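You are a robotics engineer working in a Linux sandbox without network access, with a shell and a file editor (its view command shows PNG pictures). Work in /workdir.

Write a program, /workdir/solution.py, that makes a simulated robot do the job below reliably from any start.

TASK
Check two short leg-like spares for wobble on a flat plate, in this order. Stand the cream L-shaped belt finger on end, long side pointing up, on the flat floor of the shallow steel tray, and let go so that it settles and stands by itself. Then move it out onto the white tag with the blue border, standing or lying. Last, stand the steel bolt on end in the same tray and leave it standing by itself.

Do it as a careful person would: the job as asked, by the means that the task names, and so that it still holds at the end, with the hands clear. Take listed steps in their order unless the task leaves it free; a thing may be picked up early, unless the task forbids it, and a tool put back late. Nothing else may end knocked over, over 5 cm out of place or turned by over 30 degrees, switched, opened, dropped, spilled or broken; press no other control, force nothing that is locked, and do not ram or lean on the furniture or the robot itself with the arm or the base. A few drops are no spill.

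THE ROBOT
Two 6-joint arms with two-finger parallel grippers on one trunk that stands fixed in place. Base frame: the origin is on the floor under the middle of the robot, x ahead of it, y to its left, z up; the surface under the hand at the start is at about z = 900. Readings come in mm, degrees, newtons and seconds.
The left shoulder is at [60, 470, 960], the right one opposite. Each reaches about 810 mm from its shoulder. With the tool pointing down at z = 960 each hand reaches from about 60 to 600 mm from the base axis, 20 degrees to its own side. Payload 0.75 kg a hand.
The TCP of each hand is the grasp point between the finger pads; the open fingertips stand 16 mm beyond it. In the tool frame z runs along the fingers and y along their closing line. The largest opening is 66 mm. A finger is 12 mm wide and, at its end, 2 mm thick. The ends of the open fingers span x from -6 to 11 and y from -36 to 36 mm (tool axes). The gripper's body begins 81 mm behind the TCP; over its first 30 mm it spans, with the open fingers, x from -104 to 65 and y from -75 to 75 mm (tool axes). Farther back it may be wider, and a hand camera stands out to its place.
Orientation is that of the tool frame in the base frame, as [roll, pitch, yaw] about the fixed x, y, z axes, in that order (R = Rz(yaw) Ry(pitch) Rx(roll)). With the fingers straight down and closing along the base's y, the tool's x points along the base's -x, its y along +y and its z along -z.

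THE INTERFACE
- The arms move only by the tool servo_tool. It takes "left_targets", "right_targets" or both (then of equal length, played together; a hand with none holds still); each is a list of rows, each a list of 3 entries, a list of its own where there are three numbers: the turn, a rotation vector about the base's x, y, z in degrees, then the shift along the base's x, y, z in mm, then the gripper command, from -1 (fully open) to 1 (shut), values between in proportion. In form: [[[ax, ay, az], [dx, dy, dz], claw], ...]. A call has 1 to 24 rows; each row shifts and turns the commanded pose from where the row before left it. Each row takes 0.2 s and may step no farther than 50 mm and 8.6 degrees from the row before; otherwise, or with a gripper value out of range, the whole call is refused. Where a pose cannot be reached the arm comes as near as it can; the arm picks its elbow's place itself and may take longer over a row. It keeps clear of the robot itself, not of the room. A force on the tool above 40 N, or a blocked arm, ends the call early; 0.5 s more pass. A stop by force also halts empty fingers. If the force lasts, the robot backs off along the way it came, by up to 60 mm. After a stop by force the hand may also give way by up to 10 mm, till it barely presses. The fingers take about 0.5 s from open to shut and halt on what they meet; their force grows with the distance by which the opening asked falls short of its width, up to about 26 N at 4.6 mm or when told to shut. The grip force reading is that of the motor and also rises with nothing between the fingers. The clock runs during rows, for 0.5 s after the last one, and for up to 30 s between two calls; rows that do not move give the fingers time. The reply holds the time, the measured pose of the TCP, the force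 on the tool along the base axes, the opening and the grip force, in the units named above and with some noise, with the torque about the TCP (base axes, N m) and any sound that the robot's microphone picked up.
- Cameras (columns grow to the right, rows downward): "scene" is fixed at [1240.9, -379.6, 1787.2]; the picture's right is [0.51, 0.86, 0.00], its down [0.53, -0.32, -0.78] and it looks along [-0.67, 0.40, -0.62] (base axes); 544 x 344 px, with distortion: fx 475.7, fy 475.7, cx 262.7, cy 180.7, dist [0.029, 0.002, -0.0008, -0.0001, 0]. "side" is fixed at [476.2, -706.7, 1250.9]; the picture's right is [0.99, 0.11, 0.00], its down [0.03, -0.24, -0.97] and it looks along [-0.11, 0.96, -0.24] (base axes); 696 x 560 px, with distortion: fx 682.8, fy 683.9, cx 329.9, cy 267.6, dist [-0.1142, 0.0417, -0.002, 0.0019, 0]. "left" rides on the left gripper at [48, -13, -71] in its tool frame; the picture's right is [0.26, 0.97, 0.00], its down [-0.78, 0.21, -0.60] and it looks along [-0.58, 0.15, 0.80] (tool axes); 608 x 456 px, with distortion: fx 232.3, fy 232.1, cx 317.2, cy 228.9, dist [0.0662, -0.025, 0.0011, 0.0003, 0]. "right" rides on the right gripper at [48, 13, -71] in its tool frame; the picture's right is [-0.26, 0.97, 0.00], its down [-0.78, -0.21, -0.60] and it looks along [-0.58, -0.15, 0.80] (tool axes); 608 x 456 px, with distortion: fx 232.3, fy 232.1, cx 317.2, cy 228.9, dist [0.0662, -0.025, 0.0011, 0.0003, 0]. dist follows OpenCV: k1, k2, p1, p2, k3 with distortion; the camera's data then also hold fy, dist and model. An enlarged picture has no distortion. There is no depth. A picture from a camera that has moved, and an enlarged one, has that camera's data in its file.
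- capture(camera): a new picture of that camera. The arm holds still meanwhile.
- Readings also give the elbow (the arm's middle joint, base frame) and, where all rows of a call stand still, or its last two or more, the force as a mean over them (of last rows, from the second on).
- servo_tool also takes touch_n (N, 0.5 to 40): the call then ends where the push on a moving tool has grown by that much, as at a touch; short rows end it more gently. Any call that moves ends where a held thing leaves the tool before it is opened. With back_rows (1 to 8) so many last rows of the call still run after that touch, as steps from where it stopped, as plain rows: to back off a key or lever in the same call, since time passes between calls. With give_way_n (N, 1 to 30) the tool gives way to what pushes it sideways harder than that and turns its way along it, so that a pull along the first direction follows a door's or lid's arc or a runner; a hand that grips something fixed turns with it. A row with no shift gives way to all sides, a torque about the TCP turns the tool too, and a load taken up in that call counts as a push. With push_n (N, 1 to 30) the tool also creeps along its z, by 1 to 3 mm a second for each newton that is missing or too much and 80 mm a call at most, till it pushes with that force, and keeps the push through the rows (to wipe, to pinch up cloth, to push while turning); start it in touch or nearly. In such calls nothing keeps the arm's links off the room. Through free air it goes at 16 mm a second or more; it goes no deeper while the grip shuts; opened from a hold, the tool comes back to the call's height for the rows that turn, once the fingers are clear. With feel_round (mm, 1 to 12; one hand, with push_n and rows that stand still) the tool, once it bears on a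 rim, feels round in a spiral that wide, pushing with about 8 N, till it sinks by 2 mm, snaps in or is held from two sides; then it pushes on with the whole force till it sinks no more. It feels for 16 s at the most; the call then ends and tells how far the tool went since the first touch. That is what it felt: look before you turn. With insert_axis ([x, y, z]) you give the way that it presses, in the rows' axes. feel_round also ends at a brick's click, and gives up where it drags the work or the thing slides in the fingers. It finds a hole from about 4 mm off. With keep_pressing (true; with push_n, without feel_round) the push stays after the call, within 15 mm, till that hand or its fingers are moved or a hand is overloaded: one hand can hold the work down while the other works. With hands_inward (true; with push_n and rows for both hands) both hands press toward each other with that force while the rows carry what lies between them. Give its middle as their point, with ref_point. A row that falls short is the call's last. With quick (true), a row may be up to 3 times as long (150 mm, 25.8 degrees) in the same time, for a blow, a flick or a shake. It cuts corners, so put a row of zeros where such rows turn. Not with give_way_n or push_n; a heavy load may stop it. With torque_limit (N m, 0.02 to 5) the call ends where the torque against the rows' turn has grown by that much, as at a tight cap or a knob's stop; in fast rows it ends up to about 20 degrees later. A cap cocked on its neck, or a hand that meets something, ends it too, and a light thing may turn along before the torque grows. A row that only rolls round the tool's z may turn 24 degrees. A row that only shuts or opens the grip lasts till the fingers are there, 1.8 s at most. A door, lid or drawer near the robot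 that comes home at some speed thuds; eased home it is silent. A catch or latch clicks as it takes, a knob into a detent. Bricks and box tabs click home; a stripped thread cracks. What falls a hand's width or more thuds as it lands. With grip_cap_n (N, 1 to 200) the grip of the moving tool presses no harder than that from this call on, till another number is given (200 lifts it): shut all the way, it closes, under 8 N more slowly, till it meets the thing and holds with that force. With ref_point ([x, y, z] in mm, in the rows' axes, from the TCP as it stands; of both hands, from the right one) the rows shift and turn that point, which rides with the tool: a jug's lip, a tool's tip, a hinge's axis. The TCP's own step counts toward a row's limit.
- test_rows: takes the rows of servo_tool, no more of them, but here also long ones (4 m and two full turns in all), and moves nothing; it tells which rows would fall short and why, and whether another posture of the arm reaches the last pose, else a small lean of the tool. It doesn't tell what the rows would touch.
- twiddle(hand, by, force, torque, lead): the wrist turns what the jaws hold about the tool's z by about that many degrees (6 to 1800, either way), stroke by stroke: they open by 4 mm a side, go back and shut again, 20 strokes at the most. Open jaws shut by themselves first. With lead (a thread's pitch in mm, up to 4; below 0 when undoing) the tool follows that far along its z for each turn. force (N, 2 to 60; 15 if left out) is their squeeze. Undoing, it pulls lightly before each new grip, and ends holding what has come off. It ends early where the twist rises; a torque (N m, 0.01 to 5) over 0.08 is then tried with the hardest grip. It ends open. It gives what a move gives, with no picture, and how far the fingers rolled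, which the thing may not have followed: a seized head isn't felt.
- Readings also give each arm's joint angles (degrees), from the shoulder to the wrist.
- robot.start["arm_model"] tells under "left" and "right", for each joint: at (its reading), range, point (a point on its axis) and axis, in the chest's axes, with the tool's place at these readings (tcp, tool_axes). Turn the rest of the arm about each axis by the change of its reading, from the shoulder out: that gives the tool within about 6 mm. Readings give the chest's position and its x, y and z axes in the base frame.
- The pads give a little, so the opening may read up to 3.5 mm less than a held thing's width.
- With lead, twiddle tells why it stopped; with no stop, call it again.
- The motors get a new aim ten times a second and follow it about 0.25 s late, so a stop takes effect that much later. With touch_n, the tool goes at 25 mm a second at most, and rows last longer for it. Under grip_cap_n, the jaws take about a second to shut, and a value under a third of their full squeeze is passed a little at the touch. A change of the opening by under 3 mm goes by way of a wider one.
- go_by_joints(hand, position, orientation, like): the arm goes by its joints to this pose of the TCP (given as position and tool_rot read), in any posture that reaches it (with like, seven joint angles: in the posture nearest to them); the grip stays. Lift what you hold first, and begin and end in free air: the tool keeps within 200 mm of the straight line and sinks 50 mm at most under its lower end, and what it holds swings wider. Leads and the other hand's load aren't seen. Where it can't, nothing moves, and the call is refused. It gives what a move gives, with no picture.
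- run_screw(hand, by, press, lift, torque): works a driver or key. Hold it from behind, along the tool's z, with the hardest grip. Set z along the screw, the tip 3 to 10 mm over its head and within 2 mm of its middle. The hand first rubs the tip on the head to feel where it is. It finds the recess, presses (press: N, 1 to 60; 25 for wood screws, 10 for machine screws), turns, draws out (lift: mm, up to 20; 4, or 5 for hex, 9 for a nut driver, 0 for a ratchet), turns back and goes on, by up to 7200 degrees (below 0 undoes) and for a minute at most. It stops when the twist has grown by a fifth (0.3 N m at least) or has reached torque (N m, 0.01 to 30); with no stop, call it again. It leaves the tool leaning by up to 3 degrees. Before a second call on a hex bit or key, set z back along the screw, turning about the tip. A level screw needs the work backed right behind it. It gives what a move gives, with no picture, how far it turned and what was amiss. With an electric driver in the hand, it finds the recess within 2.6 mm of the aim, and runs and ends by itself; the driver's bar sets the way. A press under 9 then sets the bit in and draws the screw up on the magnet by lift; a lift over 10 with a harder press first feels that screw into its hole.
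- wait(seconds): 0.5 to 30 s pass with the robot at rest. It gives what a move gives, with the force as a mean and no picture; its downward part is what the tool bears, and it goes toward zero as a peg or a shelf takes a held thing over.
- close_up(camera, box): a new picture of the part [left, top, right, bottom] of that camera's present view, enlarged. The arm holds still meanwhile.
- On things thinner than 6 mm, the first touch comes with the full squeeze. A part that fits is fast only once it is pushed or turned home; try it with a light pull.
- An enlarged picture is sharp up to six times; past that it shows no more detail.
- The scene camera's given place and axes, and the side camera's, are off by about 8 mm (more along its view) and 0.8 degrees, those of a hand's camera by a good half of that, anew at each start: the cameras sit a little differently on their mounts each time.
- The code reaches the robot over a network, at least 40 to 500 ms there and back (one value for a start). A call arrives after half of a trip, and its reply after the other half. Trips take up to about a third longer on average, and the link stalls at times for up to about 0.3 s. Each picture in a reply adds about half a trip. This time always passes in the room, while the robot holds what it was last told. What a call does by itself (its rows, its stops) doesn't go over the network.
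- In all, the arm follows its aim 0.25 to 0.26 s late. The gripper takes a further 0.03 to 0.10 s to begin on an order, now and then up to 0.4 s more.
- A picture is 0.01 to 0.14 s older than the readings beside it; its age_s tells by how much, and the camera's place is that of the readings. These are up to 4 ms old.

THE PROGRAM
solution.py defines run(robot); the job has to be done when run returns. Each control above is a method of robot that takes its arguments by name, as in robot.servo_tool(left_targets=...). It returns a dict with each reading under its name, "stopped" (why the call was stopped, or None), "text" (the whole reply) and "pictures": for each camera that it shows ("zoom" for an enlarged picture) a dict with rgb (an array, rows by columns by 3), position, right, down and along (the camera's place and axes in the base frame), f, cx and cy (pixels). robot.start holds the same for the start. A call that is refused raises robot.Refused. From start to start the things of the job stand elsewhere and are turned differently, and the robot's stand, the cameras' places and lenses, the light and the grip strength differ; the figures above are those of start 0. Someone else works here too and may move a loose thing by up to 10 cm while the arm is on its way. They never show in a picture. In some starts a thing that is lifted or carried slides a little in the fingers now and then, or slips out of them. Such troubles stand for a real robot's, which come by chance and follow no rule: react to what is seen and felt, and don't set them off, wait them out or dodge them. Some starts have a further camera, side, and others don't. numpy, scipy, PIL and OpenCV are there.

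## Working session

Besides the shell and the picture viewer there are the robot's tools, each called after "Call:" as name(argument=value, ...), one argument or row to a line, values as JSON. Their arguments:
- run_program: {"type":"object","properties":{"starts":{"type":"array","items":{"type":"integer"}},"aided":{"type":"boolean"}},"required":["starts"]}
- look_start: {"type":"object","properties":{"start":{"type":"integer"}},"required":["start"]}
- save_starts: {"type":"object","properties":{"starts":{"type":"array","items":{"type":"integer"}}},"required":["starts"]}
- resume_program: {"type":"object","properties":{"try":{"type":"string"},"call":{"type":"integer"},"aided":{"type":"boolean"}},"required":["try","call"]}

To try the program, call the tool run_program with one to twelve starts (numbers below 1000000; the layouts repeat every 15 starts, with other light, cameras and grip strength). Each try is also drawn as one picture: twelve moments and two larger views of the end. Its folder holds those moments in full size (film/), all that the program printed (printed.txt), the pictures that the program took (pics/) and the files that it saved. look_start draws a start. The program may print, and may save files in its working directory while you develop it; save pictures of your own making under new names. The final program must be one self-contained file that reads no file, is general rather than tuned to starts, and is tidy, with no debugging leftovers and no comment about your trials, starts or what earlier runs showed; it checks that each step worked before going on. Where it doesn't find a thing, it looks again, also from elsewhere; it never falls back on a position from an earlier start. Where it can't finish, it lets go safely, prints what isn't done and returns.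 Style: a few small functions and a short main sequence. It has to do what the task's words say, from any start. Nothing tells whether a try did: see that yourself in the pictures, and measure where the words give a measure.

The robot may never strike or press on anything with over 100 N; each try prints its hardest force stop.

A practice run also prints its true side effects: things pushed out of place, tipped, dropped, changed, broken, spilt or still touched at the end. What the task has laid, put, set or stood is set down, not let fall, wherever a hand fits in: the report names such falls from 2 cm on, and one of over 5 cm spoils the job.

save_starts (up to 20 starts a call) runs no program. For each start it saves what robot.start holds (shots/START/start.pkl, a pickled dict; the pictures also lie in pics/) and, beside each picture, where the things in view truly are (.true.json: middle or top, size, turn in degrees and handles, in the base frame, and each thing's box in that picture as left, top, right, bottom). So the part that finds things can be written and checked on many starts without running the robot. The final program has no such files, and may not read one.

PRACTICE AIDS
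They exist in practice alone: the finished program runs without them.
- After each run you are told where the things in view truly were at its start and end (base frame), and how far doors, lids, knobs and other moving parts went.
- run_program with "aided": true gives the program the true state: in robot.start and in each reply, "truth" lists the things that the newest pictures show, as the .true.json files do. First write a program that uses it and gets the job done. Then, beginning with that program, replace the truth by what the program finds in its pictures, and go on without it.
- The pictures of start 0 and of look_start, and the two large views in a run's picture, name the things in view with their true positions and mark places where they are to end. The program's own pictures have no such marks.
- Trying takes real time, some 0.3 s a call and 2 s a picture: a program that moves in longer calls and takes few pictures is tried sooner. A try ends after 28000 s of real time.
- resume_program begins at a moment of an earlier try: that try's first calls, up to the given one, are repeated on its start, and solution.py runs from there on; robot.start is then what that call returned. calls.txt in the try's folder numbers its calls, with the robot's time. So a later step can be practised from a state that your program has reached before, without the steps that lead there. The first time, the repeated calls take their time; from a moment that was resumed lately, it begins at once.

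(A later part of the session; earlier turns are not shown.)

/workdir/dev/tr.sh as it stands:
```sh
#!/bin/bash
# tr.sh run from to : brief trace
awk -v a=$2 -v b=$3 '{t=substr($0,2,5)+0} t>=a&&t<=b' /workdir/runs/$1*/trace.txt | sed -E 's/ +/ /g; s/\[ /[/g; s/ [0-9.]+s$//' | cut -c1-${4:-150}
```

Call:
run_program(
  starts=[158,200,201,202,203,204,205,206,207,208,209,210],
)

```text
start 158: the program ran to its end; ended at 419 s after 163 calls; force stops 0; side effects: none; picture: runs/023_start158/film.png
truly, at the start (base frame, mm): spare belt finger middle [462.0, -281.0, 915.0], turned 0.0 degrees; weighing tray inside top [490.0, -150.0, 901.0], turned 0.0 degrees; batch tag middle [671.0, -178.0, 901.0], turned 171.0 degrees; bolt middle [470.0, 0.0, 909.0], turned 0.0 degrees; rubber stamp middle [592.0, 580.0, 939.0], turned 90.0 degrees; weighing tray middle [490.0, -150.0, 909.0], turned 0.0 degrees; torn plate group middle [675.0, 305.0, 983.0], turned 0.0 degrees; marker pen middle [430.0, -480.0, 909.0], turned 0.0 degrees; ink pad middle [695.0, 570.0, 908.0], turned 90.0 degrees; plate group middle [675.0, 230.0, 983.0], turned 0.0 degrees; top bench drawer middle [511.0, 290.0, 753.0], slid to 0.0 (shut 0.0, open 380.0); plate group middle [675.0, 155.0, 983.0], turned 0.0 degrees
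truly, at the end (base frame, mm): spare belt finger middle [650.0, -177.0, 950.0], turned -50.0 degrees; weighing tray inside top [490.0, -150.0, 901.0], turned 0.0 degrees; batch tag middle [671.0, -178.0, 901.0], turned 171.0 degrees; bolt middle [489.0, -151.0, 929.0], turned 171.0 degrees; marker pen middle [430.0, -480.0, 909.0], turned 0.0 degrees
truly, parts that move: top bench drawer slides from 0 (shut) to 380 (open) mm: 0 at the start, 0 to 0 on the way, 0 at the end; gauge jaw slides from 27 (shut) to 0 (open) mm: 0 at the start, 0 to 0 on the way, 0 at the end; test button slides from 0 (shut) to 4 (open) mm: -0 at the start, -0 to -0 on the way, -0 at the end; tester power switch turns from 0 (shut) to 60 (open) degrees: 0 at the start, 0 to 0 on the way, 0 at the end; front test probe slides from 0 (shut) to 3 (open) mm: -0 at the start, -0 to -0 on the way, -0 at the end; middle bench drawer slides from 0 (shut) to 380 (open) mm: 0 at the start, 0 to 0 on the way, 0 at the end; bench scale tare button slides from 0 (shut) to 2 (open) mm: -0 at the start, -0 to -0 on the way, -0 at the end
406 Done.

start 200: the program ran to its end; ended at 503 s after 179 calls; force stops 0; side effects: none; picture: runs/023_start200/film.png
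truly, at the start (base frame, mm): spare belt finger middle [412.0, -281.0, 915.0], turned 0.0 degrees; weighing tray inside top [440.0, -150.0, 901.0], turned 0.0 degrees; batch tag middle [543.0, -106.0, 901.0], turned -85.0 degrees; bolt middle [420.0, 0.0, 909.0], turned 0.0 degrees; weighing tray middle [440.0, -150.0, 909.0], turned 0.0 degrees; marker pen middle [380.0, -480.0, 909.0], turned 0.0 degrees; plate group middle [625.0, 80.0, 983.0], turned 0.0 degrees; plate group middle [625.0, 155.0, 983.0], turned 0.0 degrees; plate group middle [625.0, 230.0, 983.0], turned 0.0 degrees; gauge jaw middle [610.0, -444.0, 952.0], slid to 0.0 (shut 27.0, open 0.0)
truly, at the end (base frame, mm): spare belt finger middle [545.0, -104.0, 950.0], turned -49.0 degrees; weighing tray inside top [440.0, -150.0, 901.0], turned 0.0 degrees; batch tag middle [543.0, -106.0, 901.0], turned -85.0 degrees; bolt middle [442.0, -153.0, 929.0], turned -173.0 degrees; marker pen middle [380.0, -480.0, 909.0], turned 0.0 degrees; rubber stamp middle [542.0, 580.0, 939.0], turned 90.0 degrees; setting block middle [570.0, -605.0, 950.0], turned 0.0 degrees
truly, parts that move: gauge jaw slides from 27 (shut) to 0 (open) mm: 0 at the start, 0 to 0 on the way, 0 at the end; test button slides from 0 (shut) to 4 (open) mm: -0 at the start, -0 to -0 on the way, -0 at the end; tester power switch turns from 0 (shut) to 60 (open) degrees: 0 at the start, 0 to 0 on the way, 0 at the end; top bench drawer slides from 0 (shut) to 380 (open) mm: 0 at the start, 0 to 0 on the way, 0 at the end; middle bench drawer slides from 0 (shut) to 380 (open) mm: 0 at the start, 0 to 0 on the way, 0 at the end
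77 Setback: the right arm was stopped: stopped in row 8 (right hand): the held thing left the
489 Done.

start 201: the program ran to its end; ended at 449 s after 174 calls; force stops 0; side effects: none; picture: runs/023_start201/film.png
truly, at the start (base frame, mm): spare belt finger middle [412.0, -281.0, 915.0], turned 0.0 degrees; weighing tray inside top [440.0, -150.0, 901.0], turned 0.0 degrees; batch tag middle [619.0, -160.0, 901.0], turned -55.0 degrees; bolt middle [420.0, 0.0, 909.0], turned 0.0 degrees; weighing tray middle [440.0, -150.0, 909.0], turned 0.0 degrees; marker pen middle [380.0, -480.0, 909.0], turned 0.0 degrees; plate group middle [625.0, 80.0, 983.0], turned 0.0 degrees; plate group middle [625.0, 155.0, 983.0], turned 0.0 degrees; gauge jaw middle [610.0, -444.0, 952.0], slid to 0.0 (shut 27.0, open 0.0); plate group middle [625.0, 230.0, 983.0], turned 0.0 degrees; torn plate group middle [625.0, 305.0, 983.0], turned 0.0 degrees; top bench drawer middle [461.0, 290.0, 753.0], slid to 0.0 (shut 0.0, open 380.0)
truly, at the end (base frame, mm): spare belt finger middle [623.0, -164.0, 950.0], turned -59.0 degrees; weighing tray inside top [440.0, -150.0, 901.0], turned 0.0 degrees; batch tag middle [619.0, -160.0, 901.0], turned -55.0 degrees; bolt middle [442.0, -146.0, 929.0], turned -171.0 degrees; marker pen middle [380.0, -480.0, 909.0], turned 0.0 degrees; rubber stamp middle [542.0, 580.0, 939.0], turned 90.0 degrees; setting block middle [570.0, -605.0, 950.0], turned 0.0 degrees
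truly, parts that move: gauge jaw slides from 27 (shut) to 0 (open) mm: 0 at the start, 0 to 0 on the way, 0 at the end; top bench drawer slides from 0 (shut) to 380 (open) mm: 0 at the start, 0 to 0 on the way, 0 at the end; test button slides from 0 (shut) to 4 (open) mm: -0 at the start, -0 to -0 on the way, -0 at the end; tester power switch turns from 0 (shut) to 60 (open) degrees: 0 at the start, 0 to 0 on the way, 0 at the end; middle bench drawer slides from 0 (shut) to 380 (open) mm: 0 at the start, 0 to 0 on the way, 0 at the end
59 Setback: the belt finger has moved.
138 Setback: the tray is not where it was seen.
436 Done.

start 202: the program ran to its end; ended at 411 s after 153 calls; force stops 0; side effects: none; picture: runs/023_start202/film.png
truly, at the start (base frame, mm): spare belt finger middle [412.0, -31.0, 915.0], turned 0.0 degrees; weighing tray inside top [440.0, 100.0, 901.0], turned 0.0 degrees; batch tag middle [630.0, 110.0, 901.0], turned -63.0 degrees; bolt middle [420.0, 250.0, 909.0], turned 0.0 degrees; weighing tray middle [440.0, 100.0, 909.0], turned 0.0 degrees; marker pen middle [380.0, -230.0, 909.0], turned 0.0 degrees; plate group middle [625.0, 330.0, 983.0], turned 0.0 degrees; gauge jaw middle [610.0, -194.0, 952.0], slid to 0.0 (shut 27.0, open 0.0); plate group middle [625.0, 405.0, 983.0], turned 0.0 degrees; setting block middle [570.0, -355.0, 950.0], turned 0.0 degrees
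truly, at the end (base frame, mm): spare belt finger middle [633.0, 111.0, 950.0], turned -110.0 degrees; weighing tray inside top [440.0, 100.0, 901.0], turned 0.0 degrees; batch tag middle [630.0, 110.0, 901.0], turned -63.0 degrees; bolt middle [440.0, 99.0, 929.0], turned -155.0 degrees; bench scale tare button middle [552.0, -601.0, 956.0], slid to -0.0 (shut 0.0, open 2.0)
truly, parts that move: gauge jaw slides from 27 (shut) to 0 (open) mm: 0 at the start, 0 to 0 on the way, 0 at the end; bench scale tare button slides from 0 (shut) to 2 (open) mm: -0 at the start, -0 to -0 on the way, -0 at the end; test button slides from 0 (shut) to 4 (open) mm: -0 at the start, -0 to -0 on the way, -0 at the end; top bench drawer slides from 0 (shut) to 380 (open) mm: 0 at the start, 0 to 0 on the way, 0 at the end; middle bench drawer slides from 0 (shut) to 380 (open) mm: 0 at the start, 0 to 0 on the way, 0 at the end
399 Done.

start 203: the program ran to its end; ended at 600 s after 225 calls; force stops 0; side effects: none; picture: runs/023_start203/film.png
truly, at the start (base frame, mm): spare belt finger middle [462.0, -281.0, 915.0], turned 0.0 degrees; weighing tray inside top [490.0, -150.0, 901.0], turned 0.0 degrees; batch tag middle [671.0, -178.0, 901.0], turned 171.0 degrees; bolt middle [470.0, 0.0, 909.0], turned 0.0 degrees; weighing tray middle [490.0, -150.0, 909.0], turned 0.0 degrees; marker pen middle [430.0, -480.0, 909.0], turned 0.0 degrees; plate group middle [675.0, 80.0, 983.0], turned 0.0 degrees; gauge jaw middle [660.0, -444.0, 952.0], slid to 0.0 (shut 27.0, open 0.0); plate group middle [675.0, 155.0, 983.0], turned 0.0 degrees
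truly, at the end (base frame, mm): spare belt finger middle [676.0, -180.0, 950.0], turned -70.0 degrees; weighing tray inside top [490.0, -150.0, 901.0], turned 0.0 degrees; batch tag middle [671.0, -178.0, 901.0], turned 171.0 degrees; bolt middle [493.0, -151.0, 929.0], turned -92.0 degrees; marker pen middle [430.0, -480.0, 909.0], turned 0.0 degrees
truly, parts that move: gauge jaw slides from 27 (shut) to 0 (open) mm: 0 at the start, 0 to 0 on the way, 0 at the end; test button slides from 0 (shut) to 4 (open) mm: -0 at the start, -0 to -0 on the way, -0 at the end; tester power switch turns from 0 (shut) to 60 (open) degrees: 0 at the start, 0 to 0 on the way, 0 at the end; top bench drawer slides from 0 (shut) to 380 (open) mm: 0 at the start, 0 to 0 on the way, 0 at the end; middle bench drawer slides from 0 (shut) to 380 (open) mm: 0 at the start, 0 to 0 on the way, 0 at the end
92 Setback: the right arm was stopped: stopped in row 13 (right hand): the held thing left th
148 Setback: the belt finger has slipped out of the hand.
408 Setback: the right arm was stopped: stopped in row 19 (right hand): the held thing left th
584 Done.

start 204: the program ran to its end; ended at 616 s after 241 calls; force stops 0; side effects: none; picture: runs/023_start204/film.png
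truly, at the start (base frame, mm): spare belt finger middle [412.0, -31.0, 915.0], turned 0.0 degrees; weighing tray inside top [440.0, 100.0, 901.0], turned 0.0 degrees; batch tag middle [609.0, 181.0, 901.0], turned 24.0 degrees; bolt middle [420.0, 250.0, 909.0], turned 0.0 degrees; weighing tray middle [440.0, 100.0, 909.0], turned 0.0 degrees; marker pen middle [380.0, -230.0, 909.0], turned 0.0 degrees; plate group middle [625.0, 330.0, 983.0], turned 0.0 degrees; plate group middle [625.0, 405.0, 983.0], turned 0.0 degrees; gauge jaw middle [610.0, -194.0, 952.0], slid to 0.0 (shut 27.0, open 0.0); plate group middle [625.0, 480.0, 983.0], turned 0.0 degrees; torn plate group middle [625.0, 555.0, 983.0], turned 0.0 degrees; setting block middle [570.0, -355.0, 950.0], turned 0.0 degrees
truly, at the end (base frame, mm): spare belt finger middle [608.0, 182.0, 950.0], turned -20.0 degrees; weighing tray inside top [440.0, 100.0, 901.0], turned 0.0 degrees; batch tag middle [609.0, 181.0, 901.0], turned 24.0 degrees; bolt middle [437.0, 98.0, 929.0], turned -156.0 degrees; bench scale tare button middle [552.0, -601.0, 956.0], slid to -0.0 (shut 0.0, open 2.0)
truly, parts that move: gauge jaw slides from 27 (shut) to 0 (open) mm: 0 at the start, 0 to 0 on the way, 0 at the end; bench scale tare button slides from 0 (shut) to 2 (open) mm: -0 at the start, -0 to -0 on the way, -0 at the end; top bench drawer slides from 0 (shut) to 380 (open) mm: 0 at the start, 0 to 0 on the way, 0 at the end; tester power switch turns from 0 (shut) to 60 (open) degrees: 0 at the start, 0 to 0 on the way, 0 at the end
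62 Setback: the belt finger has moved.
104 Setback: the belt finger has moved.
335 Setback: the left arm was stopped: stopped in row 2 (left hand): the held thing left the t
380 Setback: the bolt has slipped out of the hand.
434 Setback: the left arm was stopped: stopped in row 8 (left hand): the held thing left the t
603 Done.

start 205: the program ran to its end; ended at 435 s after 160 calls; force stops 0; side effects: none; picture: runs/023_start205/film.png
truly, at the start (base frame, mm): spare belt finger middle [412.0, -231.0, 915.0], turned 0.0 degrees; weighing tray inside top [440.0, -100.0, 901.0], turned 0.0 degrees; batch tag middle [679.0, -175.0, 901.0], turned 146.0 degrees; bolt middle [420.0, 50.0, 909.0], turned 0.0 degrees; marker pen middle [380.0, -430.0, 909.0], turned 0.0 degrees; weighing tray middle [440.0, -100.0, 909.0], turned 0.0 degrees; gauge jaw middle [610.0, -394.0, 952.0], slid to 0.0 (shut 27.0, open 0.0); plate group middle [625.0, 130.0, 983.0], turned 0.0 degrees; setting block middle [570.0, -555.0, 950.0], turned 0.0 degrees; plate group middle [625.0, 205.0, 983.0], turned 0.0 degrees; plate group middle [625.0, 280.0, 983.0], turned 0.0 degrees
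truly, at the end (base frame, mm): spare belt finger middle [667.0, -166.0, 950.0], turned -88.0 degrees; weighing tray inside top [440.0, -100.0, 901.0], turned 0.0 degrees; batch tag middle [679.0, -175.0, 901.0], turned 146.0 degrees; bolt middle [442.0, -101.0, 929.0], turned -173.0 degrees; marker pen middle [380.0, -430.0, 909.0], turned 0.0 degrees; setting block middle [570.0, -555.0, 950.0], turned 0.0 degrees; rubber stamp middle [542.0, 630.0, 939.0], turned 90.0 degrees
truly, parts that move: gauge jaw slides from 27 (shut) to 0 (open) mm: 0 at the start, 0 to 0 on the way, 0 at the end; test button slides from 0 (shut) to 4 (open) mm: -0 at the start, -0 to -0 on the way, -0 at the end; tester power switch turns from 0 (shut) to 60 (open) degrees: 0 at the start, 0 to 0 on the way, 0 at the end; bench scale tare button slides from 0 (shut) to 2 (open) mm: -0 at the start, -0 to -0 on the way, -0 at the end; front test probe slides from 0 (shut) to 3 (open) mm: -0 at the start, -0 to -0 on the way, -0 at the end; probe arm turns from 0 (shut) to 100 (open) degrees: 100 at the start, 100 to 100 on the way, 100 at the end; spray bottle trigger turns from 0 (shut) to 20 (open) degrees: -0 at the start, -0 to -0 on the way, -0 at the end; top bench drawer slides from 0 (shut) to 380 (open) mm: 0 at the start, 0 to 0 on the way, 0 at the end
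424 Done.

start 206: the program ran to its end; ended at 551 s after 190 calls; force stops 0; side effects: none; picture: runs/023_start206/film.png
truly, at the start (base frame, mm): spare belt finger middle [412.0, -31.0, 915.0], turned 0.0 degrees; weighing tray inside top [440.0, 100.0, 901.0], turned 0.0 degrees; batch tag middle [640.0, 170.0, 901.0], turned 94.0 degrees; bolt middle [420.0, 250.0, 909.0], turned 0.0 degrees; weighing tray middle [440.0, 100.0, 909.0], turned 0.0 degrees; marker pen middle [380.0, -230.0, 909.0], turned 0.0 degrees; plate group middle [625.0, 330.0, 983.0], turned 0.0 degrees; plate group middle [625.0, 405.0, 983.0], turned 0.0 degrees; gauge jaw middle [610.0, -194.0, 952.0], slid to 0.0 (shut 27.0, open 0.0); plate group middle [625.0, 480.0, 983.0], turned 0.0 degrees; torn plate group middle [625.0, 555.0, 983.0], turned 0.0 degrees; setting block middle [570.0, -355.0, 950.0], turned 0.0 degrees
truly, at the end (base frame, mm): spare belt finger middle [641.0, 169.0, 950.0], turned -111.0 degrees; weighing tray inside top [440.0, 100.0, 901.0], turned 0.0 degrees; batch tag middle [640.0, 170.0, 901.0], turned 94.0 degrees; bolt middle [441.0, 97.0, 929.0], turned -154.0 degrees; bench scale tare button middle [552.0, -601.0, 956.0], slid to -0.0 (shut 0.0, open 2.0); marker pen middle [380.0, -230.0, 909.0], turned 0.0 degrees
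truly, parts that move: gauge jaw slides from 27 (shut) to 0 (open) mm: 0 at the start, 0 to 0 on the way, 0 at the end; bench scale tare button slides from 0 (shut) to 2 (open) mm: -0 at the start, -0 to -0 on the way, -0 at the end; test button slides from 0 (shut) to 4 (open) mm: -0 at the start, -0 to -0 on the way, -0 at the end; tester power switch turns from 0 (shut) to 60 (open) degrees: 0 at the start, 0 to 0 on the way, 0 at the end; top bench drawer slides from 0 (shut) to 380 (open) mm: 0 at the start, 0 to 0 on the way, 0 at the end
473 Done.

start 207: the program ran to its end; ended at 438 s after 171 calls; force stops 0; side effects: none; picture: runs/023_start207/film.png
truly, at the start (base frame, mm): spare belt finger middle [412.0, -231.0, 915.0], turned 0.0 degrees; weighing tray inside top [440.0, -100.0, 901.0], turned 0.0 degrees; batch tag middle [580.0, -58.0, 901.0], turned -145.0 degrees; bolt middle [420.0, 50.0, 909.0], turned 0.0 degrees; weighing tray middle [440.0, -100.0, 909.0], turned 0.0 degrees; marker pen middle [380.0, -430.0, 909.0], turned 0.0 degrees; plate group middle [625.0, 130.0, 983.0], turned 0.0 degrees; plate group middle [625.0, 205.0, 983.0], turned 0.0 degrees; gauge jaw middle [610.0, -394.0, 952.0], slid to 0.0 (shut 27.0, open 0.0); plate group middle [625.0, 280.0, 983.0], turned 0.0 degrees
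truly, at the end (base frame, mm): spare belt finger middle [562.0, -69.0, 950.0], turned -51.0 degrees; weighing tray inside top [440.0, -100.0, 901.0], turned 0.0 degrees; batch tag middle [580.0, -58.0, 901.0], turned -145.0 degrees; bolt middle [442.0, -103.0, 929.0], turned -176.0 degrees; marker pen middle [380.0, -430.0, 909.0], turned 0.0 degrees; rubber stamp middle [542.0, 630.0, 939.0], turned 90.0 degrees; setting block middle [570.0, -555.0, 950.0], turned 0.0 degrees
truly, parts that move: gauge jaw slides from 27 (shut) to 0 (open) mm: 0 at the start, 0 to 0 on the way, 0 at the end; test button slides from 0 (shut) to 4 (open) mm: -0 at the start, -0 to -0 on the way, -0 at the end; top bench drawer slides from 0 (shut) to 380 (open) mm: 0 at the start, 0 to 0 on the way, 0 at the end; middle bench drawer slides from 0 (shut) to 380 (open) mm: 0 at the start, 0 to 0 on the way, 0 at the end
65 Setback: the belt finger is not where it was seen.
427 Done.

start 208: the program ran to its end; ended at 403 s after 148 calls; force stops 0; side effects: none; picture: runs/023_start208/film.png
truly, at the start (base frame, mm): spare belt finger middle [412.0, -31.0, 915.0], turned 0.0 degrees; weighing tray inside top [440.0, 100.0, 901.0], turned 0.0 degrees; batch tag middle [669.0, 197.0, 901.0], turned -83.0 degrees; bolt middle [420.0, 250.0, 909.0], turned 0.0 degrees; weighing tray middle [440.0, 100.0, 909.0], turned 0.0 degrees; marker pen middle [380.0, -230.0, 909.0], turned 0.0 degrees; plate group middle [625.0, 330.0, 983.0], turned 0.0 degrees; gauge jaw middle [610.0, -194.0, 952.0], slid to 0.0 (shut 27.0, open 0.0); plate group middle [625.0, 405.0, 983.0], turned 0.0 degrees
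truly, at the end (base frame, mm): spare belt finger middle [669.0, 197.0, 950.0], turned -82.0 degrees; weighing tray inside top [440.0, 100.0, 901.0], turned 0.0 degrees; batch tag middle [669.0, 197.0, 901.0], turned -83.0 degrees; bolt middle [439.0, 100.0, 929.0], turned -157.0 degrees; bench scale tare button middle [552.0, -601.0, 956.0], slid to -0.0 (shut 0.0, open 2.0); marker pen middle [380.0, -230.0, 909.0], turned 0.0 degrees
truly, parts that move: gauge jaw slides from 27 (shut) to 0 (open) mm: 0 at the start, 0 to 0 on the way, 0 at the end; bench scale tare button slides from 0 (shut) to 2 (open) mm: -0 at the start, -0 to -0 on the way, -0 at the end; test button slides from 0 (shut) to 4 (open) mm: -0 at the start, -0 to -0 on the way, -0 at the end; tester power switch turns from 0 (shut) to 60 (open) degrees: 0 at the start, 0 to 0 on the way, 0 at the end; top bench drawer slides from 0 (shut) to 380 (open) mm: 0 at the start, 0 to 0 on the way, 0 at the end; middle bench drawer slides from 0 (shut) to 380 (open) mm: 0 at the start, 0 to 0 on the way, 0 at the end
390 Done.

start 209: the program ran to its end; ended at 475 s after 171 calls; force stops 0; side effects: none; picture: runs/023_start209/film.png
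truly, at the start (base frame, mm): spare belt finger middle [412.0, -231.0, 915.0], turned 0.0 degrees; weighing tray inside top [440.0, -100.0, 901.0], turned 0.0 degrees; batch tag middle [597.0, -75.0, 901.0], turned -87.0 degrees; bolt middle [420.0, 50.0, 909.0], turned 0.0 degrees; weighing tray middle [440.0, -100.0, 909.0], turned 0.0 degrees; marker pen middle [380.0, -430.0, 909.0], turned 0.0 degrees; plate group middle [625.0, 130.0, 983.0], turned 0.0 degrees; plate group middle [625.0, 205.0, 983.0], turned 0.0 degrees; gauge jaw middle [610.0, -394.0, 952.0], slid to 0.0 (shut 27.0, open 0.0); plate group middle [625.0, 280.0, 983.0], turned 0.0 degrees
truly, at the end (base frame, mm): spare belt finger middle [601.0, -73.0, 950.0], turned -68.0 degrees; weighing tray inside top [440.0, -100.0, 901.0], turned 0.0 degrees; batch tag middle [597.0, -75.0, 901.0], turned -87.0 degrees; bolt middle [439.0, -97.0, 929.0], turned -173.0 degrees; marker pen middle [380.0, -430.0, 909.0], turned 0.0 degrees; rubber stamp middle [542.0, 630.0, 939.0], turned 90.0 degrees; setting block middle [570.0, -555.0, 950.0], turned 0.0 degrees
truly, parts that move: gauge jaw slides from 27 (shut) to 0 (open) mm: 0 at the start, 0 to 0 on the way, 0 at the end; test button slides from 0 (shut) to 4 (open) mm: -0 at the start, -0 to -0 on the way, -0 at the end; tester power switch turns from 0 (shut) to 60 (open) degrees: 0 at the start, 0 to 0 on the way, 0 at the end; top bench drawer slides from 0 (shut) to 380 (open) mm: 0 at the start, 0 to 0 on the way, 0 at the end; middle bench drawer slides from 0 (shut) to 380 (open) mm: 0 at the start, 0 to 0 on the way, 0 at the end; front test probe slides from 0 (shut) to 3 (open) mm: -0 at the start, -0 to -0 on the way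, -0 at the end; probe arm turns from 0 (shut) to 100 (open) degrees: 100 at the start, 100 to 100 on the way, 100 at the end
67 Setback: the belt finger is not where it was seen.
462 Done.

start 210: the program ran to its end; ended at 471 s after 177 calls; force stops 1, the hardest at 56 N; side effects: none; picture: runs/023_start210/film.png
truly, at the start (base frame, mm): spare belt finger middle [412.0, -31.0, 915.0], turned 0.0 degrees; weighing tray inside top [440.0, 100.0, 901.0], turned 0.0 degrees; batch tag middle [674.0, 196.0, 901.0], turned 49.0 degrees; bolt middle [420.0, 250.0, 909.0], turned 0.0 degrees; weighing tray middle [440.0, 100.0, 909.0], turned 0.0 degrees; marker pen middle [380.0, -230.0, 909.0], turned 0.0 degrees; plate group middle [625.0, 330.0, 983.0], turned 0.0 degrees; plate group middle [625.0, 405.0, 983.0], turned 0.0 degrees; gauge jaw middle [610.0, -194.0, 952.0], slid to 0.0 (shut 27.0, open 0.0); plate group middle [625.0, 480.0, 983.0], turned 0.0 degrees; setting block middle [570.0, -355.0, 950.0], turned 0.0 degrees; torn plate group middle [625.0, 555.0, 983.0], turned 0.0 degrees
truly, at the end (base frame, mm): spare belt finger middle [681.0, 194.0, 950.0], turned -102.0 degrees; weighing tray inside top [440.0, 100.0, 901.0], turned 0.0 degrees; batch tag middle [674.0, 196.0, 901.0], turned 49.0 degrees; bolt middle [441.0, 100.0, 929.0], turned -155.0 degrees; bench scale tare button middle [552.0, -601.0, 956.0], slid to -0.0 (shut 0.0, open 2.0); marker pen middle [380.0, -230.0, 909.0], turned 0.0 degrees
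truly, parts that move: gauge jaw slides from 27 (shut) to 0 (open) mm: 0 at the start, 0 to 0 on the way, 0 at the end; test button slides from 0 (shut) to 4 (open) mm: -0 at the start, -0 to -0 on the way, -0 at the end; top bench drawer slides from 0 (shut) to 380 (open) mm: 0 at the start, 0 to 0 on the way, 0 at the end; middle bench drawer slides from 0 (shut) to 380 (open) mm: 0 at the start, 0 to 0 on the way, 0 at the end; bench scale tare button slides from 0 (shut) to 2 (open) mm: -0 at the start, -0 to -0 on the way, -0 at the end
352 Setback: the left arm was stopped: stopped in row 5 (left hand): the force on the tool pas
456 Done.
```

```bash
cd /workdir && dev/tr.sh 023_start210 300 400 190; echo; grep -n "force on the tool" runs/023_start210/trace.txt | cut -c1-400
```

```text
[303.8] glide [406.4 251.3 932.3] err [0.6 -0.5 0.3] [-0.1 -0. -0.2]
[312.0] touch [407.5 250. 918.4] above lowest 16.4
[312.0] fit #186 bolt reach 12 0.73 0.73 0.72 [452.5 238.7 904.9] z[-0.96 0.26 -0. ] x[0.01 0.04 1. ]
[312.0] fit #186 bolt reach 0 0.72 0.72 0.71 [450.1 238.7 907.3] z[-0.96 0.28 -0.06] x[-0.04 0.05 1. ]
[312.0] held [8.7 -1.1 47.4] pitch -90.5 side -1.4 gap 8.5
[316.6] grip 12 gap 12.5 [407.4 250. 918.5]
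[317.6] grip 32 gap 32.5 [407.4 250. 918.5]
[320.7] glide [403.9 245.8 994.8] err [-2.7 -0.3 1.4] [-0.1 0.4 0.1]
[325.2] travel left [198.6 557.6 1150.9] err [-1.4 -2.4 0.9] [-0.1 -0.7 -0.2] q [32.8 -33.9 102.7 -0.5 110.7 12.9]
[325.2] fit #193 tray reach 30 0.83 0.83 0.83 [440.7 99.4 895.4] z[-0. 0.01 1. ] x[1. 0.01 0. ]
[325.2] FOUND tray [446. 99.1 909.7] [446. 99.1 900.7] z[-0. 0.01 1. ] x[1. 0.01 0. ]
[325.2] fit #195 bolt reach 30 0.66 0.66 0.66 [452. 232.7 911.7] z[-0.95 0.28 -0.1 ] x[-0.1 0.03 1. ]
[325.2] fit #195 bolt reach 30 0.58 0.58 0.58 [466.3 228.9 925.4] z[-0.93 0.27 -0.25] x[-0.24 0.07 0.97]
[325.2] FOUND bolt [423.2 241.2 907.5] [450.6 233. 910.4] z[-0.95 0.28 -0.1 ] x[-0.1 0.03 1. ]
[325.2] PICK bolt left pitch 60 at [7. -0. 43.3] w10 o32 take 2 hand [405.1 246.5 916.5] z[0.56 -0.16 -0.81] x[0.78 -0.23 0.58]
[342.4] travel left [407.6 249.5 988.2] err [2.6 3.1 -3.3] [0.3 -0.3 -0.3] q [-38.6 -6.9 119.4 22.5 35.8 143.8]
[343.9] glide [403.3 248. 988. ] err [-1.7 1.6 -3.5] [-0.1 1.3 0.7]
[343.9] fit #203 bolt reach 45 0.63 0.63 0.63 [459. 231.1 862.4] z[-0.95 0.29 -0.13] x[-0.13 0.03 0.99]
[343.9] spot bolt moved [8.6 -1.8 -48.9] [0.1 -2. -0.4]
[348.6] glide [416.8 242.1 914.9] err [3.3 -2.7 12.8] [-1. -2. -0.4]
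[348.6] fit #206 bolt reach 14 0.54 0.54 0.54 [454.7 226.6 874.2] z[-0.95 0.29 -0.07] x[-0.05 0.08 1. ]
[348.6] spot bolt moved [-4.3 -4.6 14. ] [-3.2 2.5 -0.6]
[351.9] Setback: the left arm was stopped: stopped in row 5 (left hand): the force on the tool passed its limit at 56 N (the readings are from after the stop); the commanded pose is now the 
[355.8] glide [420.8 252.9 971.5] err [0.5 0.2 7.3] [-1.1 -0.6 0.7]
[369.0] travel left [198.5 554.1 1150. ] err [-1.5 -5.9 0. ] [-0.2 -0.2 -0.4] q [31.5 -34. 103. -0.2 111. 11.9]
[369.0] fit #215 tray reach 30 0.83 0.83 0.83 [441.3 99.3 895.4] z[-0. 0.01 1. ] x[-1. -0.01 -0. ]
[369.0] FOUND tray [446.6 99. 909.7] [446.6 99. 900.7] z[-0. 0.01 1. ] x[-1. -0.01 -0. ]
[369.0] fit #217 bolt reach 30 0.68 0.68 0.68 [452.1 232.8 911.3] z[-0.95 0.28 -0.1 ] x[-0.1 0.03 0.99]
[369.0] fit #217 bolt reach 30 0.58 0.58 0.58 [468.3 228.5 926.8] z[-0.93 0.27 -0.25] x[-0.24 0.08 0.97]
[369.0] FOUND bolt [423.8 241.2 907.6] [451.2 233. 910.4] z[-0.95 0.28 -0.1 ] x[-0.1 0.03 0.99]
[369.0] PICK bolt left pitch 60 at [7. -0. 43.3] w10 o32 take 2 hand [405.6 246.6 916.5] z[0.56 -0.17 -0.81] x[0.78 -0.23 0.58]
[386.3] travel left [408.8 251.8 986.8] err [3.2 5.2 -4.7] [0.3 -0. -0.3] q [-38. -6.8 119.6 21.5 35.4 145. ]
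[387.7] glide [405.2 247.6 989.9] err [-0.4 1. -1.6] [0.5 0.4 0.2]
[387.7] fit #225 bolt reach 45 0.66 0.66 0.66 [448.5 238.1 904.2] z[-0.96 0.29 -0.06] x[-0.05 0.02 1. ]
[387.7] spot bolt moved [-2.8 5.2 -4.9] [0.6 2.5 -0.2]
[391.3] glide [403.8 249.8 950.8] err [0.6 -2. 3.6] [-0.6 -0.2 -0.2]
[391.3] fit #228 bolt reach 14 0.72 0.72 0.72 [449. 235.4 903.5] z[-0.95 0.29 -0.06] x[-0.05 0.05 1. ]
[391.3] spot bolt moved [0.3 -2.5 -1.6] [-1.2 2.6 -0.7]
[394.5] glide [403.5 250.2 921.8] err [-0.5 0.2 0.5] [-0.2 -0.2 0.2]
[398.6] touch [404. 250.4 914.4] above lowest 18.1
[400.0] grip 0 gap 8.5 [405. 252.9 913.9]

170:[351.9] Setback: the left arm was stopped: stopped in row 5 (left hand): the force on the tool passed its limit at 56 N (the readings are from after the stop); the commanded pose is now the measured one.
```

```bash
cd /workdir && dev/tr.sh 023_start206 380 600 170; echo ----; dev/tr.sh 023_start201 110 175 170
```

```text
[384.0] touch [416.8 268.2 918.9] above lowest 20.3
[384.0] fit #233 bolt reach 13 0.57 0.57 0.57 [418.1 219.3 911. ] z[-0. 1. -0.06] x[-0.02 0.06 1. ]
[384.0] fit #233 bolt reach 0 0.56 0.56 0.56 [418.1 219.3 911.1] z[-0. 1. -0.06] x[-0.02 0.06 1. ]
[384.0] held [5.6 -0.7 48.6] pitch 103.2 side -0.1 gap 8.4
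[387.7] grip 12 gap 12.5 [417. 268.4 918.8]
[389.0] grip 32 gap 31.9 [419.7 268.2 919.2]
[392.4] glide [409.4 254.9 994.7] err [-4.1 -0.3 1.9] [-0.1 1. 0.3]
[397.3] travel left [199. 557.6 1150.1] err [-1. -2.4 0.1] [-0.7 -0.4 0.1] q [33.2 -33.5 102.7 -0.9 111. 12.8]
[397.3] fit #240 tray reach 30 0.83 0.83 0.83 [440.8 94.7 902.2] z[0.01 -0. 1. ] x[1. 0.01 -0.01]
[397.3] FOUND tray [440.4 95.3 910. ] [440.2 95.3 901. ] z[0.01 -0. 1. ] x[1. 0.01 -0.01]
[397.3] fit #242 bolt reach 30 0.50 0.50 0.50 [414.1 215.9 909.5] z[0.01 1. -0.08] x[-0. 0.08 1. ]
[397.3] fit #242 bolt reach 30 0.36 0.36 0.36 [426. 206.2 931.4] z[-0.14 0.93 -0.34] x[0.03 0.35 0.94]
[397.3] FOUND bolt [414.1 244.9 906.9] [413.9 216.2 909.1] z[0.01 1. -0.08] x[-0. 0.08 1. ]
[397.3] PICK bolt left pitch 60 at [7.3 -0. 43.4] w10 o32 take 0 hand [414.2 263.7 916.6] z[-0. -0.56 -0.83] x[-0.01 -0.83 0.56]
[407.0] travel left [415.9 266.1 988. ] err [1.9 2.4 -3.6] [0.1 0.7 0.4] q [-14.3 5. 104.5 -36.7 66.4 -90.5]
[408.6] glide [414.3 265. 994.6] err [0.3 1.3 3. ] [-0. -0.5 0. ]
[408.6] fit #248 bolt reach 45 0.67 0.67 0.67 [412.1 222. 899.6] z[-0. 1. -0.04] x[0.03 0.04 1. ]
[408.6] spot bolt moved [-2.2 5.8 -8.3] [2.3 1.8 0.6]
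[413.0] glide [412.3 268.2 941.7] err [0.3 -1.1 -2.2] [0.2 -0.1 -0.3]
[413.0] fit #251 bolt reach 14 0.67 0.67 0.67 [412.3 220.5 903.7] z[-0.01 0.99 -0.12] x[0.01 0.12 0.99]
[413.0] spot bolt moved [-0. -1.4 1.2] [-2.4 0.6 1. ]
[417.2] glide [411.5 268.2 919.3] err [-0.4 -0.1 -0. ] [-0.1 0.3 -0. ]
[421.7] touch [411.8 268.6 910.3] above lowest 16.0
[422.9] grip 0 gap 8.4 [410.7 268.3 910.2]
[425.1] glide [411.1 270.2 942. ] err [0.4 1.9 -0.2] [0.7 -0.4 -0.6]
[425.1] fit #258 bolt reach 16 0.63 0.63 0.63 [411.4 220. 934.1] z[-0.02 1. -0.07] x[0.05 0.07 1. ]
[425.1] fit #258 bolt reach 0 0.64 0.64 0.64 [411.1 219.1 932.6] z[-0.02 1. -0.05] x[0.05 0.05 1. ]
[425.1] held [7.9 0.3 46. ] pitch 57.6 side 0.8 gap 8.4
[425.1] GOAL True [438.5 99.3 901. ] z[0. 0. 1.] x[-0.98 -0.17 0. ] cost 0.4
[441.0] travel left [377.8 89.2 992.5] err [0.8 -0.5 -0. ] [-0. 0.4 0.3] q [-69.5 19.9 93.8 62.6 67.9 -103.8]
[441.0] glide [377.8 89.2 992.5] err [0.8 -0.5 -0. ] [-0. 0.4 0.3]
[441.0] fit #265 bolt reach 16 0.53 0.53 0.53 [389.8 92. 942.4] z[-0.03 -0.02 1. ] x[-0.98 -0.2 -0.04]
[441.0] fit #265 bolt reach 0 0.53 0.53 0.53 [389.8 92. 942.4] z[-0.03 -0.02 1. ] x[-0.98 -0.2 -0.03]
[441.0] held [7.1 -0.2 46.8] pitch 55.3 side -0.1 gap 8.4
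[441.0] fit #268 tray reach 50 0.78 0.78 0.78 [442.2 88.6 908.3] z[-0.04 0.03 1. ] x[1. -0.01 0.04]
[441.0] spot tray moved [3.2 -10.3 7.3] [-2.2 -2.9 -0.7]
[448.1] glide [430.6 88.3 989.1] err [0.2 -1.2 -1.4] [0.3 0.3 -0.8]
[448.1] fit #271 bolt reach 16 0.53 0.53 0.52 [442.4 87.6 938.8] z[-0.02 0.04 1. ] x[-0.99 -0.17 -0.02]
[448.1] fit #271 bolt reach 0 0.52 0.52 0.52 [442.1 87.6 938.9] z[-0.03 0.03 1. ] x[-0.99 -0.15 -0.02]
[448.1] held [7.1 -0.3 46.9] pitch 55.1 side -0.3 gap 8.4
[452.9] glide [430.1 89.3 967.3] err [-0.3 -0.4 -1.3] [0.1 0.2 0.5]
[457.3] touch [431.5 88.6 955.7] above lowest 17.1
[457.3] fit #277 bolt reach 16 0.64 0.64 0.64 [460.7 90. 894.4] z[-0.38 -0.02 0.93] x[-0.91 -0.17 -0.38]
[457.3] fit #277 bolt reach 0 0.57 0.57 0.57 [443.4 87.5 905.7] z[-0.03 0.04 1. ] x[-0.99 -0.15 -0.02]
[457.3] held [6.9 -0.4 46.7] pitch 55.5 side -0.4 gap 8.4
[461.4] grip 12 gap 12.2 [431.8 88.6 955.8]
[462.7] grip 32 gap 32.4 [432.1 88.4 956.3]
[465.9] glide [367.6 88.1 992.4] err [-1.5 2.3 -4.5] [0.1 0.9 0.7]
[473.0] travel left [198.2 554.9 1149.4] err [-1.8 -5.1 -0.6] [-0.3 -0.4 -0.1] q [32.1 -34.1 103.2 -0.5 110.8 12.1]
[473.0] fit #285 tray reach 30 0.84 0.84 0.84 [440.8 94.7 902.3] z[0.01 -0. 1. ] x[-1. -0.01 0.01]
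[473.0] FOUND tray [440.3 95.3 910. ] [440.1 95.3 901. ] z[0.01 -0. 1. ] x[-1. -0.01 0.01]
[473.0] fit #287 bolt reach 30 0.57 0.57 0.57 [444.7 91.4 905.8] z[0. 0.01 1. ] x[0.59 -0.8 0.01]
[473.0] fit #287 bolt reach 30 0.42 0.42 0.42 [457.6 79.3 933. ] z[-0.66 0.63 -0.41] x[-0.3 0.28 0.91]
[473.0] FOUND bolt [441.8 94.4 928.8] [441.8 94.2 900.1] z[0. 0.01 1. ] x[0.59 -0.8 0.01]
[473.0] fit #290 tray reach 30 0.83 0.83 0.83 [440.8 94.7 902.3] z[0.01 -0. 1. ] x[1. 0.01 -0.01]
[473.0] FOUND tray [440.3 95.3 909.9] [440.1 95.3 900.9] z[0.01 -0. 1. ] x[1. 0.01 -0.01]
[473.0] fit #292 tag reach 30 0.75 0.75 0.75 [642.9 162.2 911.4] z[0. -0.01 1. ] x[0.07 -1. -0.01]
[473.0] FOUND tag [640.5 168.3 901.1] [640.5 168.3 900.6] z[0. -0.01 1. ] x[0.07 -1. -0.01]
[473.0] fit #294 belt finger reach 30 0.34 0.34 0.34 [655.1 161. 901.5] z[-0. 0.02 1. ] x[-0.93 0.37 -0.01]
[473.0] fit #294 belt finger reach 30 0.28 0.27 0.27 [655.1 135.5 892.6] z[-0.01 0.91 0.42] x[0.16 -0.41 0.9 ]
[473.0] fit #297 belt finger reach 125 0.32 0.32 0.32 [654.9 161.7 900.6] z[-0. 0.02 1. ] x[-0.93 0.36 -0.01]
[473.0] fit #299 belt finger reach 30 0.35 0.35 0.35 [654.9 161.7 900.4] z[-0. 0.02 1. ] x[-0.93 0.37 -0.01]
[473.0] fit #299 belt finger reach 30 0.23 0.23 0.23 [660.9 117.7 921.7] z[-0.08 0.98 -0.19] x[0.12 0.2 0.97]
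[473.0] fit #302 belt finger reach 30 0.33 0.33 0.33 [655.2 161. 901.8] z[-0. 0.02 1. ] x[-0.93 0.37 -0.01]
[473.0] fit #302 belt finger reach 30 0.27 0.26 0.25 [655.5 134.7 894.3] z[-0.01 0.91 0.42] x[0.16 -0.41 0.9 ]
[473.0] fit #305 belt finger reach 125 0.31 0.31 0.31 [654.8 162. 900.2] z[-0. 0.02 1. ] x[-0.93 0.37 -0.01]
[473.0] fit #307 belt finger reach 30 0.33 0.33 0.33 [655. 161.6 900.6] z[-0. 0.02 1. ] x[-0.93 0.37 -0.01]
[473.0] fit #307 belt finger reach 30 0.24 0.24 0.24 [660.9 117.3 922.3] z[-0.08 0.98 -0.19] x[0.12 0.2 0.97]
[473.0] fit #310 belt finger reach 125 0.36 0.36 0.36 [571.9 338.5 900.7] z[-0.39 0.92 0.03] x[0.01 -0.02 1. ]
[473.0] fit #312 belt finger reach 30 0.31 0.31 0.31 [572.2 337.3 903.3] z[-0.39 0.92 0.01] x[0.01 -0.01 1. ]
[473.0] fit #312 belt finger reach 30 0.31 0.31 0.31 [578.5 322.6 920.1] z[-0.39 0.91 -0.17] x[-0.06 0.16 0.99]
[473.0] fit #315 belt finger reach 30 0.33 0.33 0.33 [571.8 338.2 902.2] z[-0.39 0.92 0.02] x[0.01 -0.01 1. ]
[473.0] fit #315 belt finger reach 30 0.29 0.29 0.28 [576.5 327.2 921.7] z[-0.38 0.9 -0.22] x[-0.09 0.21 0.97]
[473.0] fit #318 belt finger reach 30 0.29 0.29 0.29 [571.3 339.6 899.6] z[-0.39 0.92 -0.02] x[-0.01 0.02 1. ]
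[473.0] fit #318 belt finger reach 30 0.22 0.22 0.22 [545.9 399.1 898.2] z[0.37 -0.87 0.32] x[-0.12 0.3 0.95]
[473.0] fit #321 belt finger reach 125 0.07 0.07 0.07 [451.9 94.4 899.7] z[-0. 0.01 1. ] x[-0.87 0.49 -0. ]
[473.0] fit #323 belt finger reach 125 0.25 0.25 0.25 [571.9 339.4 900.7] z[-0.45 0.89 0.04] x[0.01 -0.04 1. ]
[473.0] fit #325 belt finger reach 30 0.31 0.31 0.30 [571.8 338.4 901.6] z[-0.39 0.92 0.02] x[0.01 -0.02 1. ]
[473.0] fit #325 belt finger reach 30 0.31 0.31 0.31 [575.5 329.6 925.9] z[-0.37 0.88 -0.31] x[-0.12 0.29 0.95]
[473.0] fit #328 belt finger reach 125 0.08 0.08 0.08 [478.8 -82.8 931.2] z[0.93 -0.28 -0.25] x[-0.23 0.09 -0.97]
[473.0] fit #330 belt finger reach 125 0.11 0.11 0.11 [325. -216.6 930.7] z[0.97 0.02 -0.25] x[-0.25 0.03 -0.97]
[473.0] fit #332 belt finger reach 125 0.02 0.02 0.02 [491.3 -144.7 930.6] z[0.3 -0.92 -0.25] x[-0.08 0.24 -0.97]
[473.0] fit #334 belt finger reach 125 0.12 0.11 0.11 [364.8 -255.6 900.6] z[0. -0.03 1. ] x[-1. -0.01 0. ]
[473.0] MISSING belt finger
[473.0] fit #336 tray reach 30 0.71 0.71 0.71 [446.3 102.7 898.4] z[0. 0. 1.] x[-1. -0. 0.]
[473.0] FOUND tray [449.9 102.8 909. ] [449.9 102.8 900. ] z[0. 0. 1.] x[-1. -0. 0.]
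[473.0] fit #338 tag reach 30 0.63 0.63 0.63 [653.5 172.8 904.5] z[-0. -0. 1.] x[0.07 -1. -0. ]
[473.0] FOUND tag [646.8 173.6 900.7] [646.8 173.6 900.2] z[-0. -0. 1.] x[0.07 -1. -0. ]
[473.0] fit #340 belt finger reach 30 0.60 0.60 0.60 [672.6 165.9 907.3] z[0.03 -0. 1. ] x[-0.99 0.13 0.03]
[473.0] fit #340 belt finger reach 30 0.33 0.32 0.32 [678.4 165.2 923. ] z[-0.96 0.12 -0.23] x[-0.23 0.03 0.97]
[473.0] FOUND belt finger [645.6 169. 949.4] [659.2 167.3 900. ] z[0.03 -0. 1. ] x[-0.99 0.13 0.03]
[473.0] fit #343 tray reach 30 0.82 0.82 0.82 [440.8 94.6 902.4] z[0.01 -0. 1. ] x[1. 0.01 -0.01]
[473.0] FOUND tray [440.2 95.3 909.9] [440.1 95.3 900.9] z[0.01 -0. 1. ] x[1. 0.01 -0.01]
[473.0] fit #345 bolt reach 30 0.57 0.57 0.57 [445. 91.1 906.5] z[0. 0.01 1. ] x[-0.99 -0.14 0. ]
[473.0] fit #345 bolt reach 30 0.40 0.40 0.40 [457.9 79. 933.8] z[-0.65 0.63 -0.41] x[-0.29 0.29 0.91]
[473.0] FOUND bolt [441.8 94.4 928.8] [441.8 94.2 900.1] z[0. 0.01 1. ] x[-0.99 -0.14 0. ]
[473.0] Done.
----
[112.0] glide [377.1 -307. 948.9] err [2.5 -1.9 -0.7] [-0.6 -0. 0.1]
[112.0] fit #74 belt finger reach 15 0.71 0.71 0.71 [375.7 -365.3 934.1] z[0.04 1. -0. ] x[-0.05 0.01 1. ]
[112.0] fit #74 belt finger reach 0 0.72 0.72 0.72 [375.8 -365.3 934. ] z[0.04 1. -0. ] x[-0.05 0. 1. ]
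[112.0] held [10.8 -0. 55.4] pitch 67.5 side 1.0 gap 22.9
[112.0] GOAL True [457.1 -149.8 901. ] z[0. 0. 1.] x[-1. 0. 0.] cost 1.0
[128.4] travel right [386.7 -147.6 999.1] err [-0. 0.2 -2.1] [0.3 -0.1 0.1] q [66.6 9.8 114.8 -82.2 60.1 119.6]
[128.4] glide [386.7 -147.6 999.1] err [-0. 0.2 -2.1] [0.3 -0.1 0.1]
[128.4] fit #81 belt finger reach 15 0.82 0.82 0.82 [401.7 -147.2 940.9] z[-0. -0.01 1. ] x[-1. -0.01 -0. ]
[128.4] fit #81 belt finger reach 0 0.82 0.82 0.82 [401.7 -147.2 940.9] z[-0. -0.01 1. ] x[-1. -0.01 -0. ]
[128.4] held [10.6 -0.2 55.5] pitch 67.5 side 0.8 gap 22.9
[128.4] fit #84 tray reach 50 0.20 0.20 0.20 [493.4 -126. 908.2] z[0.03 -0.08 1. ] x[0.99 0.12 -0.02]
[138.2] glide [384.7 -149.9 1101.5] err [-2. -2.3 2.4] [-0.1 -0.1 -0.6]
[138.2] fit #87 tray reach 30 0.86 0.86 0.86 [448.6 -148.2 906.4] z[0. 0.01 1. ] x[1. -0.01 -0. ]
[138.2] FOUND tray [442.1 -149.7 909.8] [442.1 -149.8 900.8] z[0. 0.01 1. ] x[1. -0.01 -0. ]
[138.2] Setback: the tray is not where it was seen.
[143.8] glide [384.2 -149.7 1104. ] err [0. 0. 0.] [0. 0. 0.]
[143.8] fit #91 belt finger reach 15 0.86 0.86 0.86 [400.2 -148.7 1043.6] z[-0.03 -0.03 1. ] x[-1. 0.04 -0.02]
[143.8] fit #91 belt finger reach 0 0.86 0.86 0.86 [400.1 -148.7 1043.5] z[-0.02 -0.03 1. ] x[-1. 0.04 -0.02]
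[143.8] held [10.3 0. 57.9] pitch 66.4 side -0.1 gap 22.9
[143.8] GOAL True [457.1 -149.8 901. ] z[0. 0. 1.] x[-1. 0. 0.] cost 0.7
[150.9] travel right [390.7 -146. 998.7] err [3.1 3.3 -5.1] [-0.6 0.1 0.5] q [65.6 9.3 114.6 -81.5 57.6 115.6]
[152.4] glide [386.6 -150.4 1008.4] err [-1. -1.1 4.6] [0.7 -0.1 -0.8]
[152.4] fit #97 belt finger reach 15 0.85 0.85 0.85 [401.1 -149.9 947.7] z[-0. -0.01 1. ] x[-1. 0.02 -0. ]
[152.4] fit #97 belt finger reach 0 0.85 0.85 0.85 [401.2 -149.9 947.7] z[-0. -0.01 1. ] x[-1. 0.02 -0. ]
[152.4] held [10.2 0. 57.8] pitch 66.4 side -0.0 gap 22.9
[152.4] fit #100 tray reach 50 0.45 0.43 0.41 [448.3 -132.8 901.2] z[-0.05 -0.04 1. ] x[1. 0.07 0.06]
[152.4] spot tray moved [5.7 16.6 0.5] [2.5 -3.2 4.5]
[161.6] glide [447. -134.1 991.3] err [-0.2 1.4 -3.2] [-0.7 0.3 0.5]
[161.6] fit #103 belt finger reach 15 0.84 0.84 0.84 [462.8 -130.9 931. ] z[-0.03 -0.03 1. ] x[-1. -0.09 -0.03]
[161.6] fit #103 belt finger reach 0 0.84 0.84 0.84 [462.9 -130.9 930.9] z[-0.02 -0.03 1. ] x[-1. -0.09 -0.03]
[161.6] held [10.1 0.1 57.8] pitch 66.2 side 0.0 gap 22.9
[166.6] glide [448.3 -137.9 973.6] err [1. -2.4 1. ] [0.3 -0.6 0.1]
[170.8] touch [449.1 -137.8 963.5] above lowest 20.9
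[170.8] fit #109 belt finger reach 15 0.83 0.83 0.83 [466.7 -133.6 903.6] z[-0.05 -0.05 1. ] x[-0.99 -0.08 -0.06]
[170.8] fit #109 belt finger reach 0 0.83 0.83 0.83 [466.7 -133.6 903.6] z[-0.05 -0.05 1. ] x[-0.99 -0.08 -0.06]
[170.8] held [10.3 -0. 57.9] pitch 66.2 side -0.1 gap 22.9
```

```bash
cd /workdir && cat dev/lm.py && python3 dev/lm.py 023_start210:203,206,225 023_start201:84,100 && ls -la m.png
```

```text
# lm.py run:idx ... (several runs)
import sys,os; sys.path.insert(0,'/workdir/dev')
from lg import *
ims=[];lab=[];C={}
for a in sys.argv[1:]:
    run,ids=a.split(':'); L=load(run)
    for i in ids.split(','):
        if i.endswith('r'): ims.append(pic(L,int(i[:-1]))['rgb'][:,:,::-1].copy()); lab.append(run[-2:]+' '+i); continue
        v,f=fitview(L,int(i)); sh=TH[f['thing']].shape if f['thing'] in TH else jaws(66)
        ims.append(draw(v,[(sh,f['fits'][0][1])],1.5)); lab.append('%s #%s %.2f'%(run[-2:],i,f['fits'][0][0]))
mont(ims,'/workdir/m.png',int(os.environ.get('C',4)),int(os.environ.get('W',420)),int(os.environ.get('H',315)),lab)
-rw-r--r-- 1 agent agent 1004729 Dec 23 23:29 m.png
```

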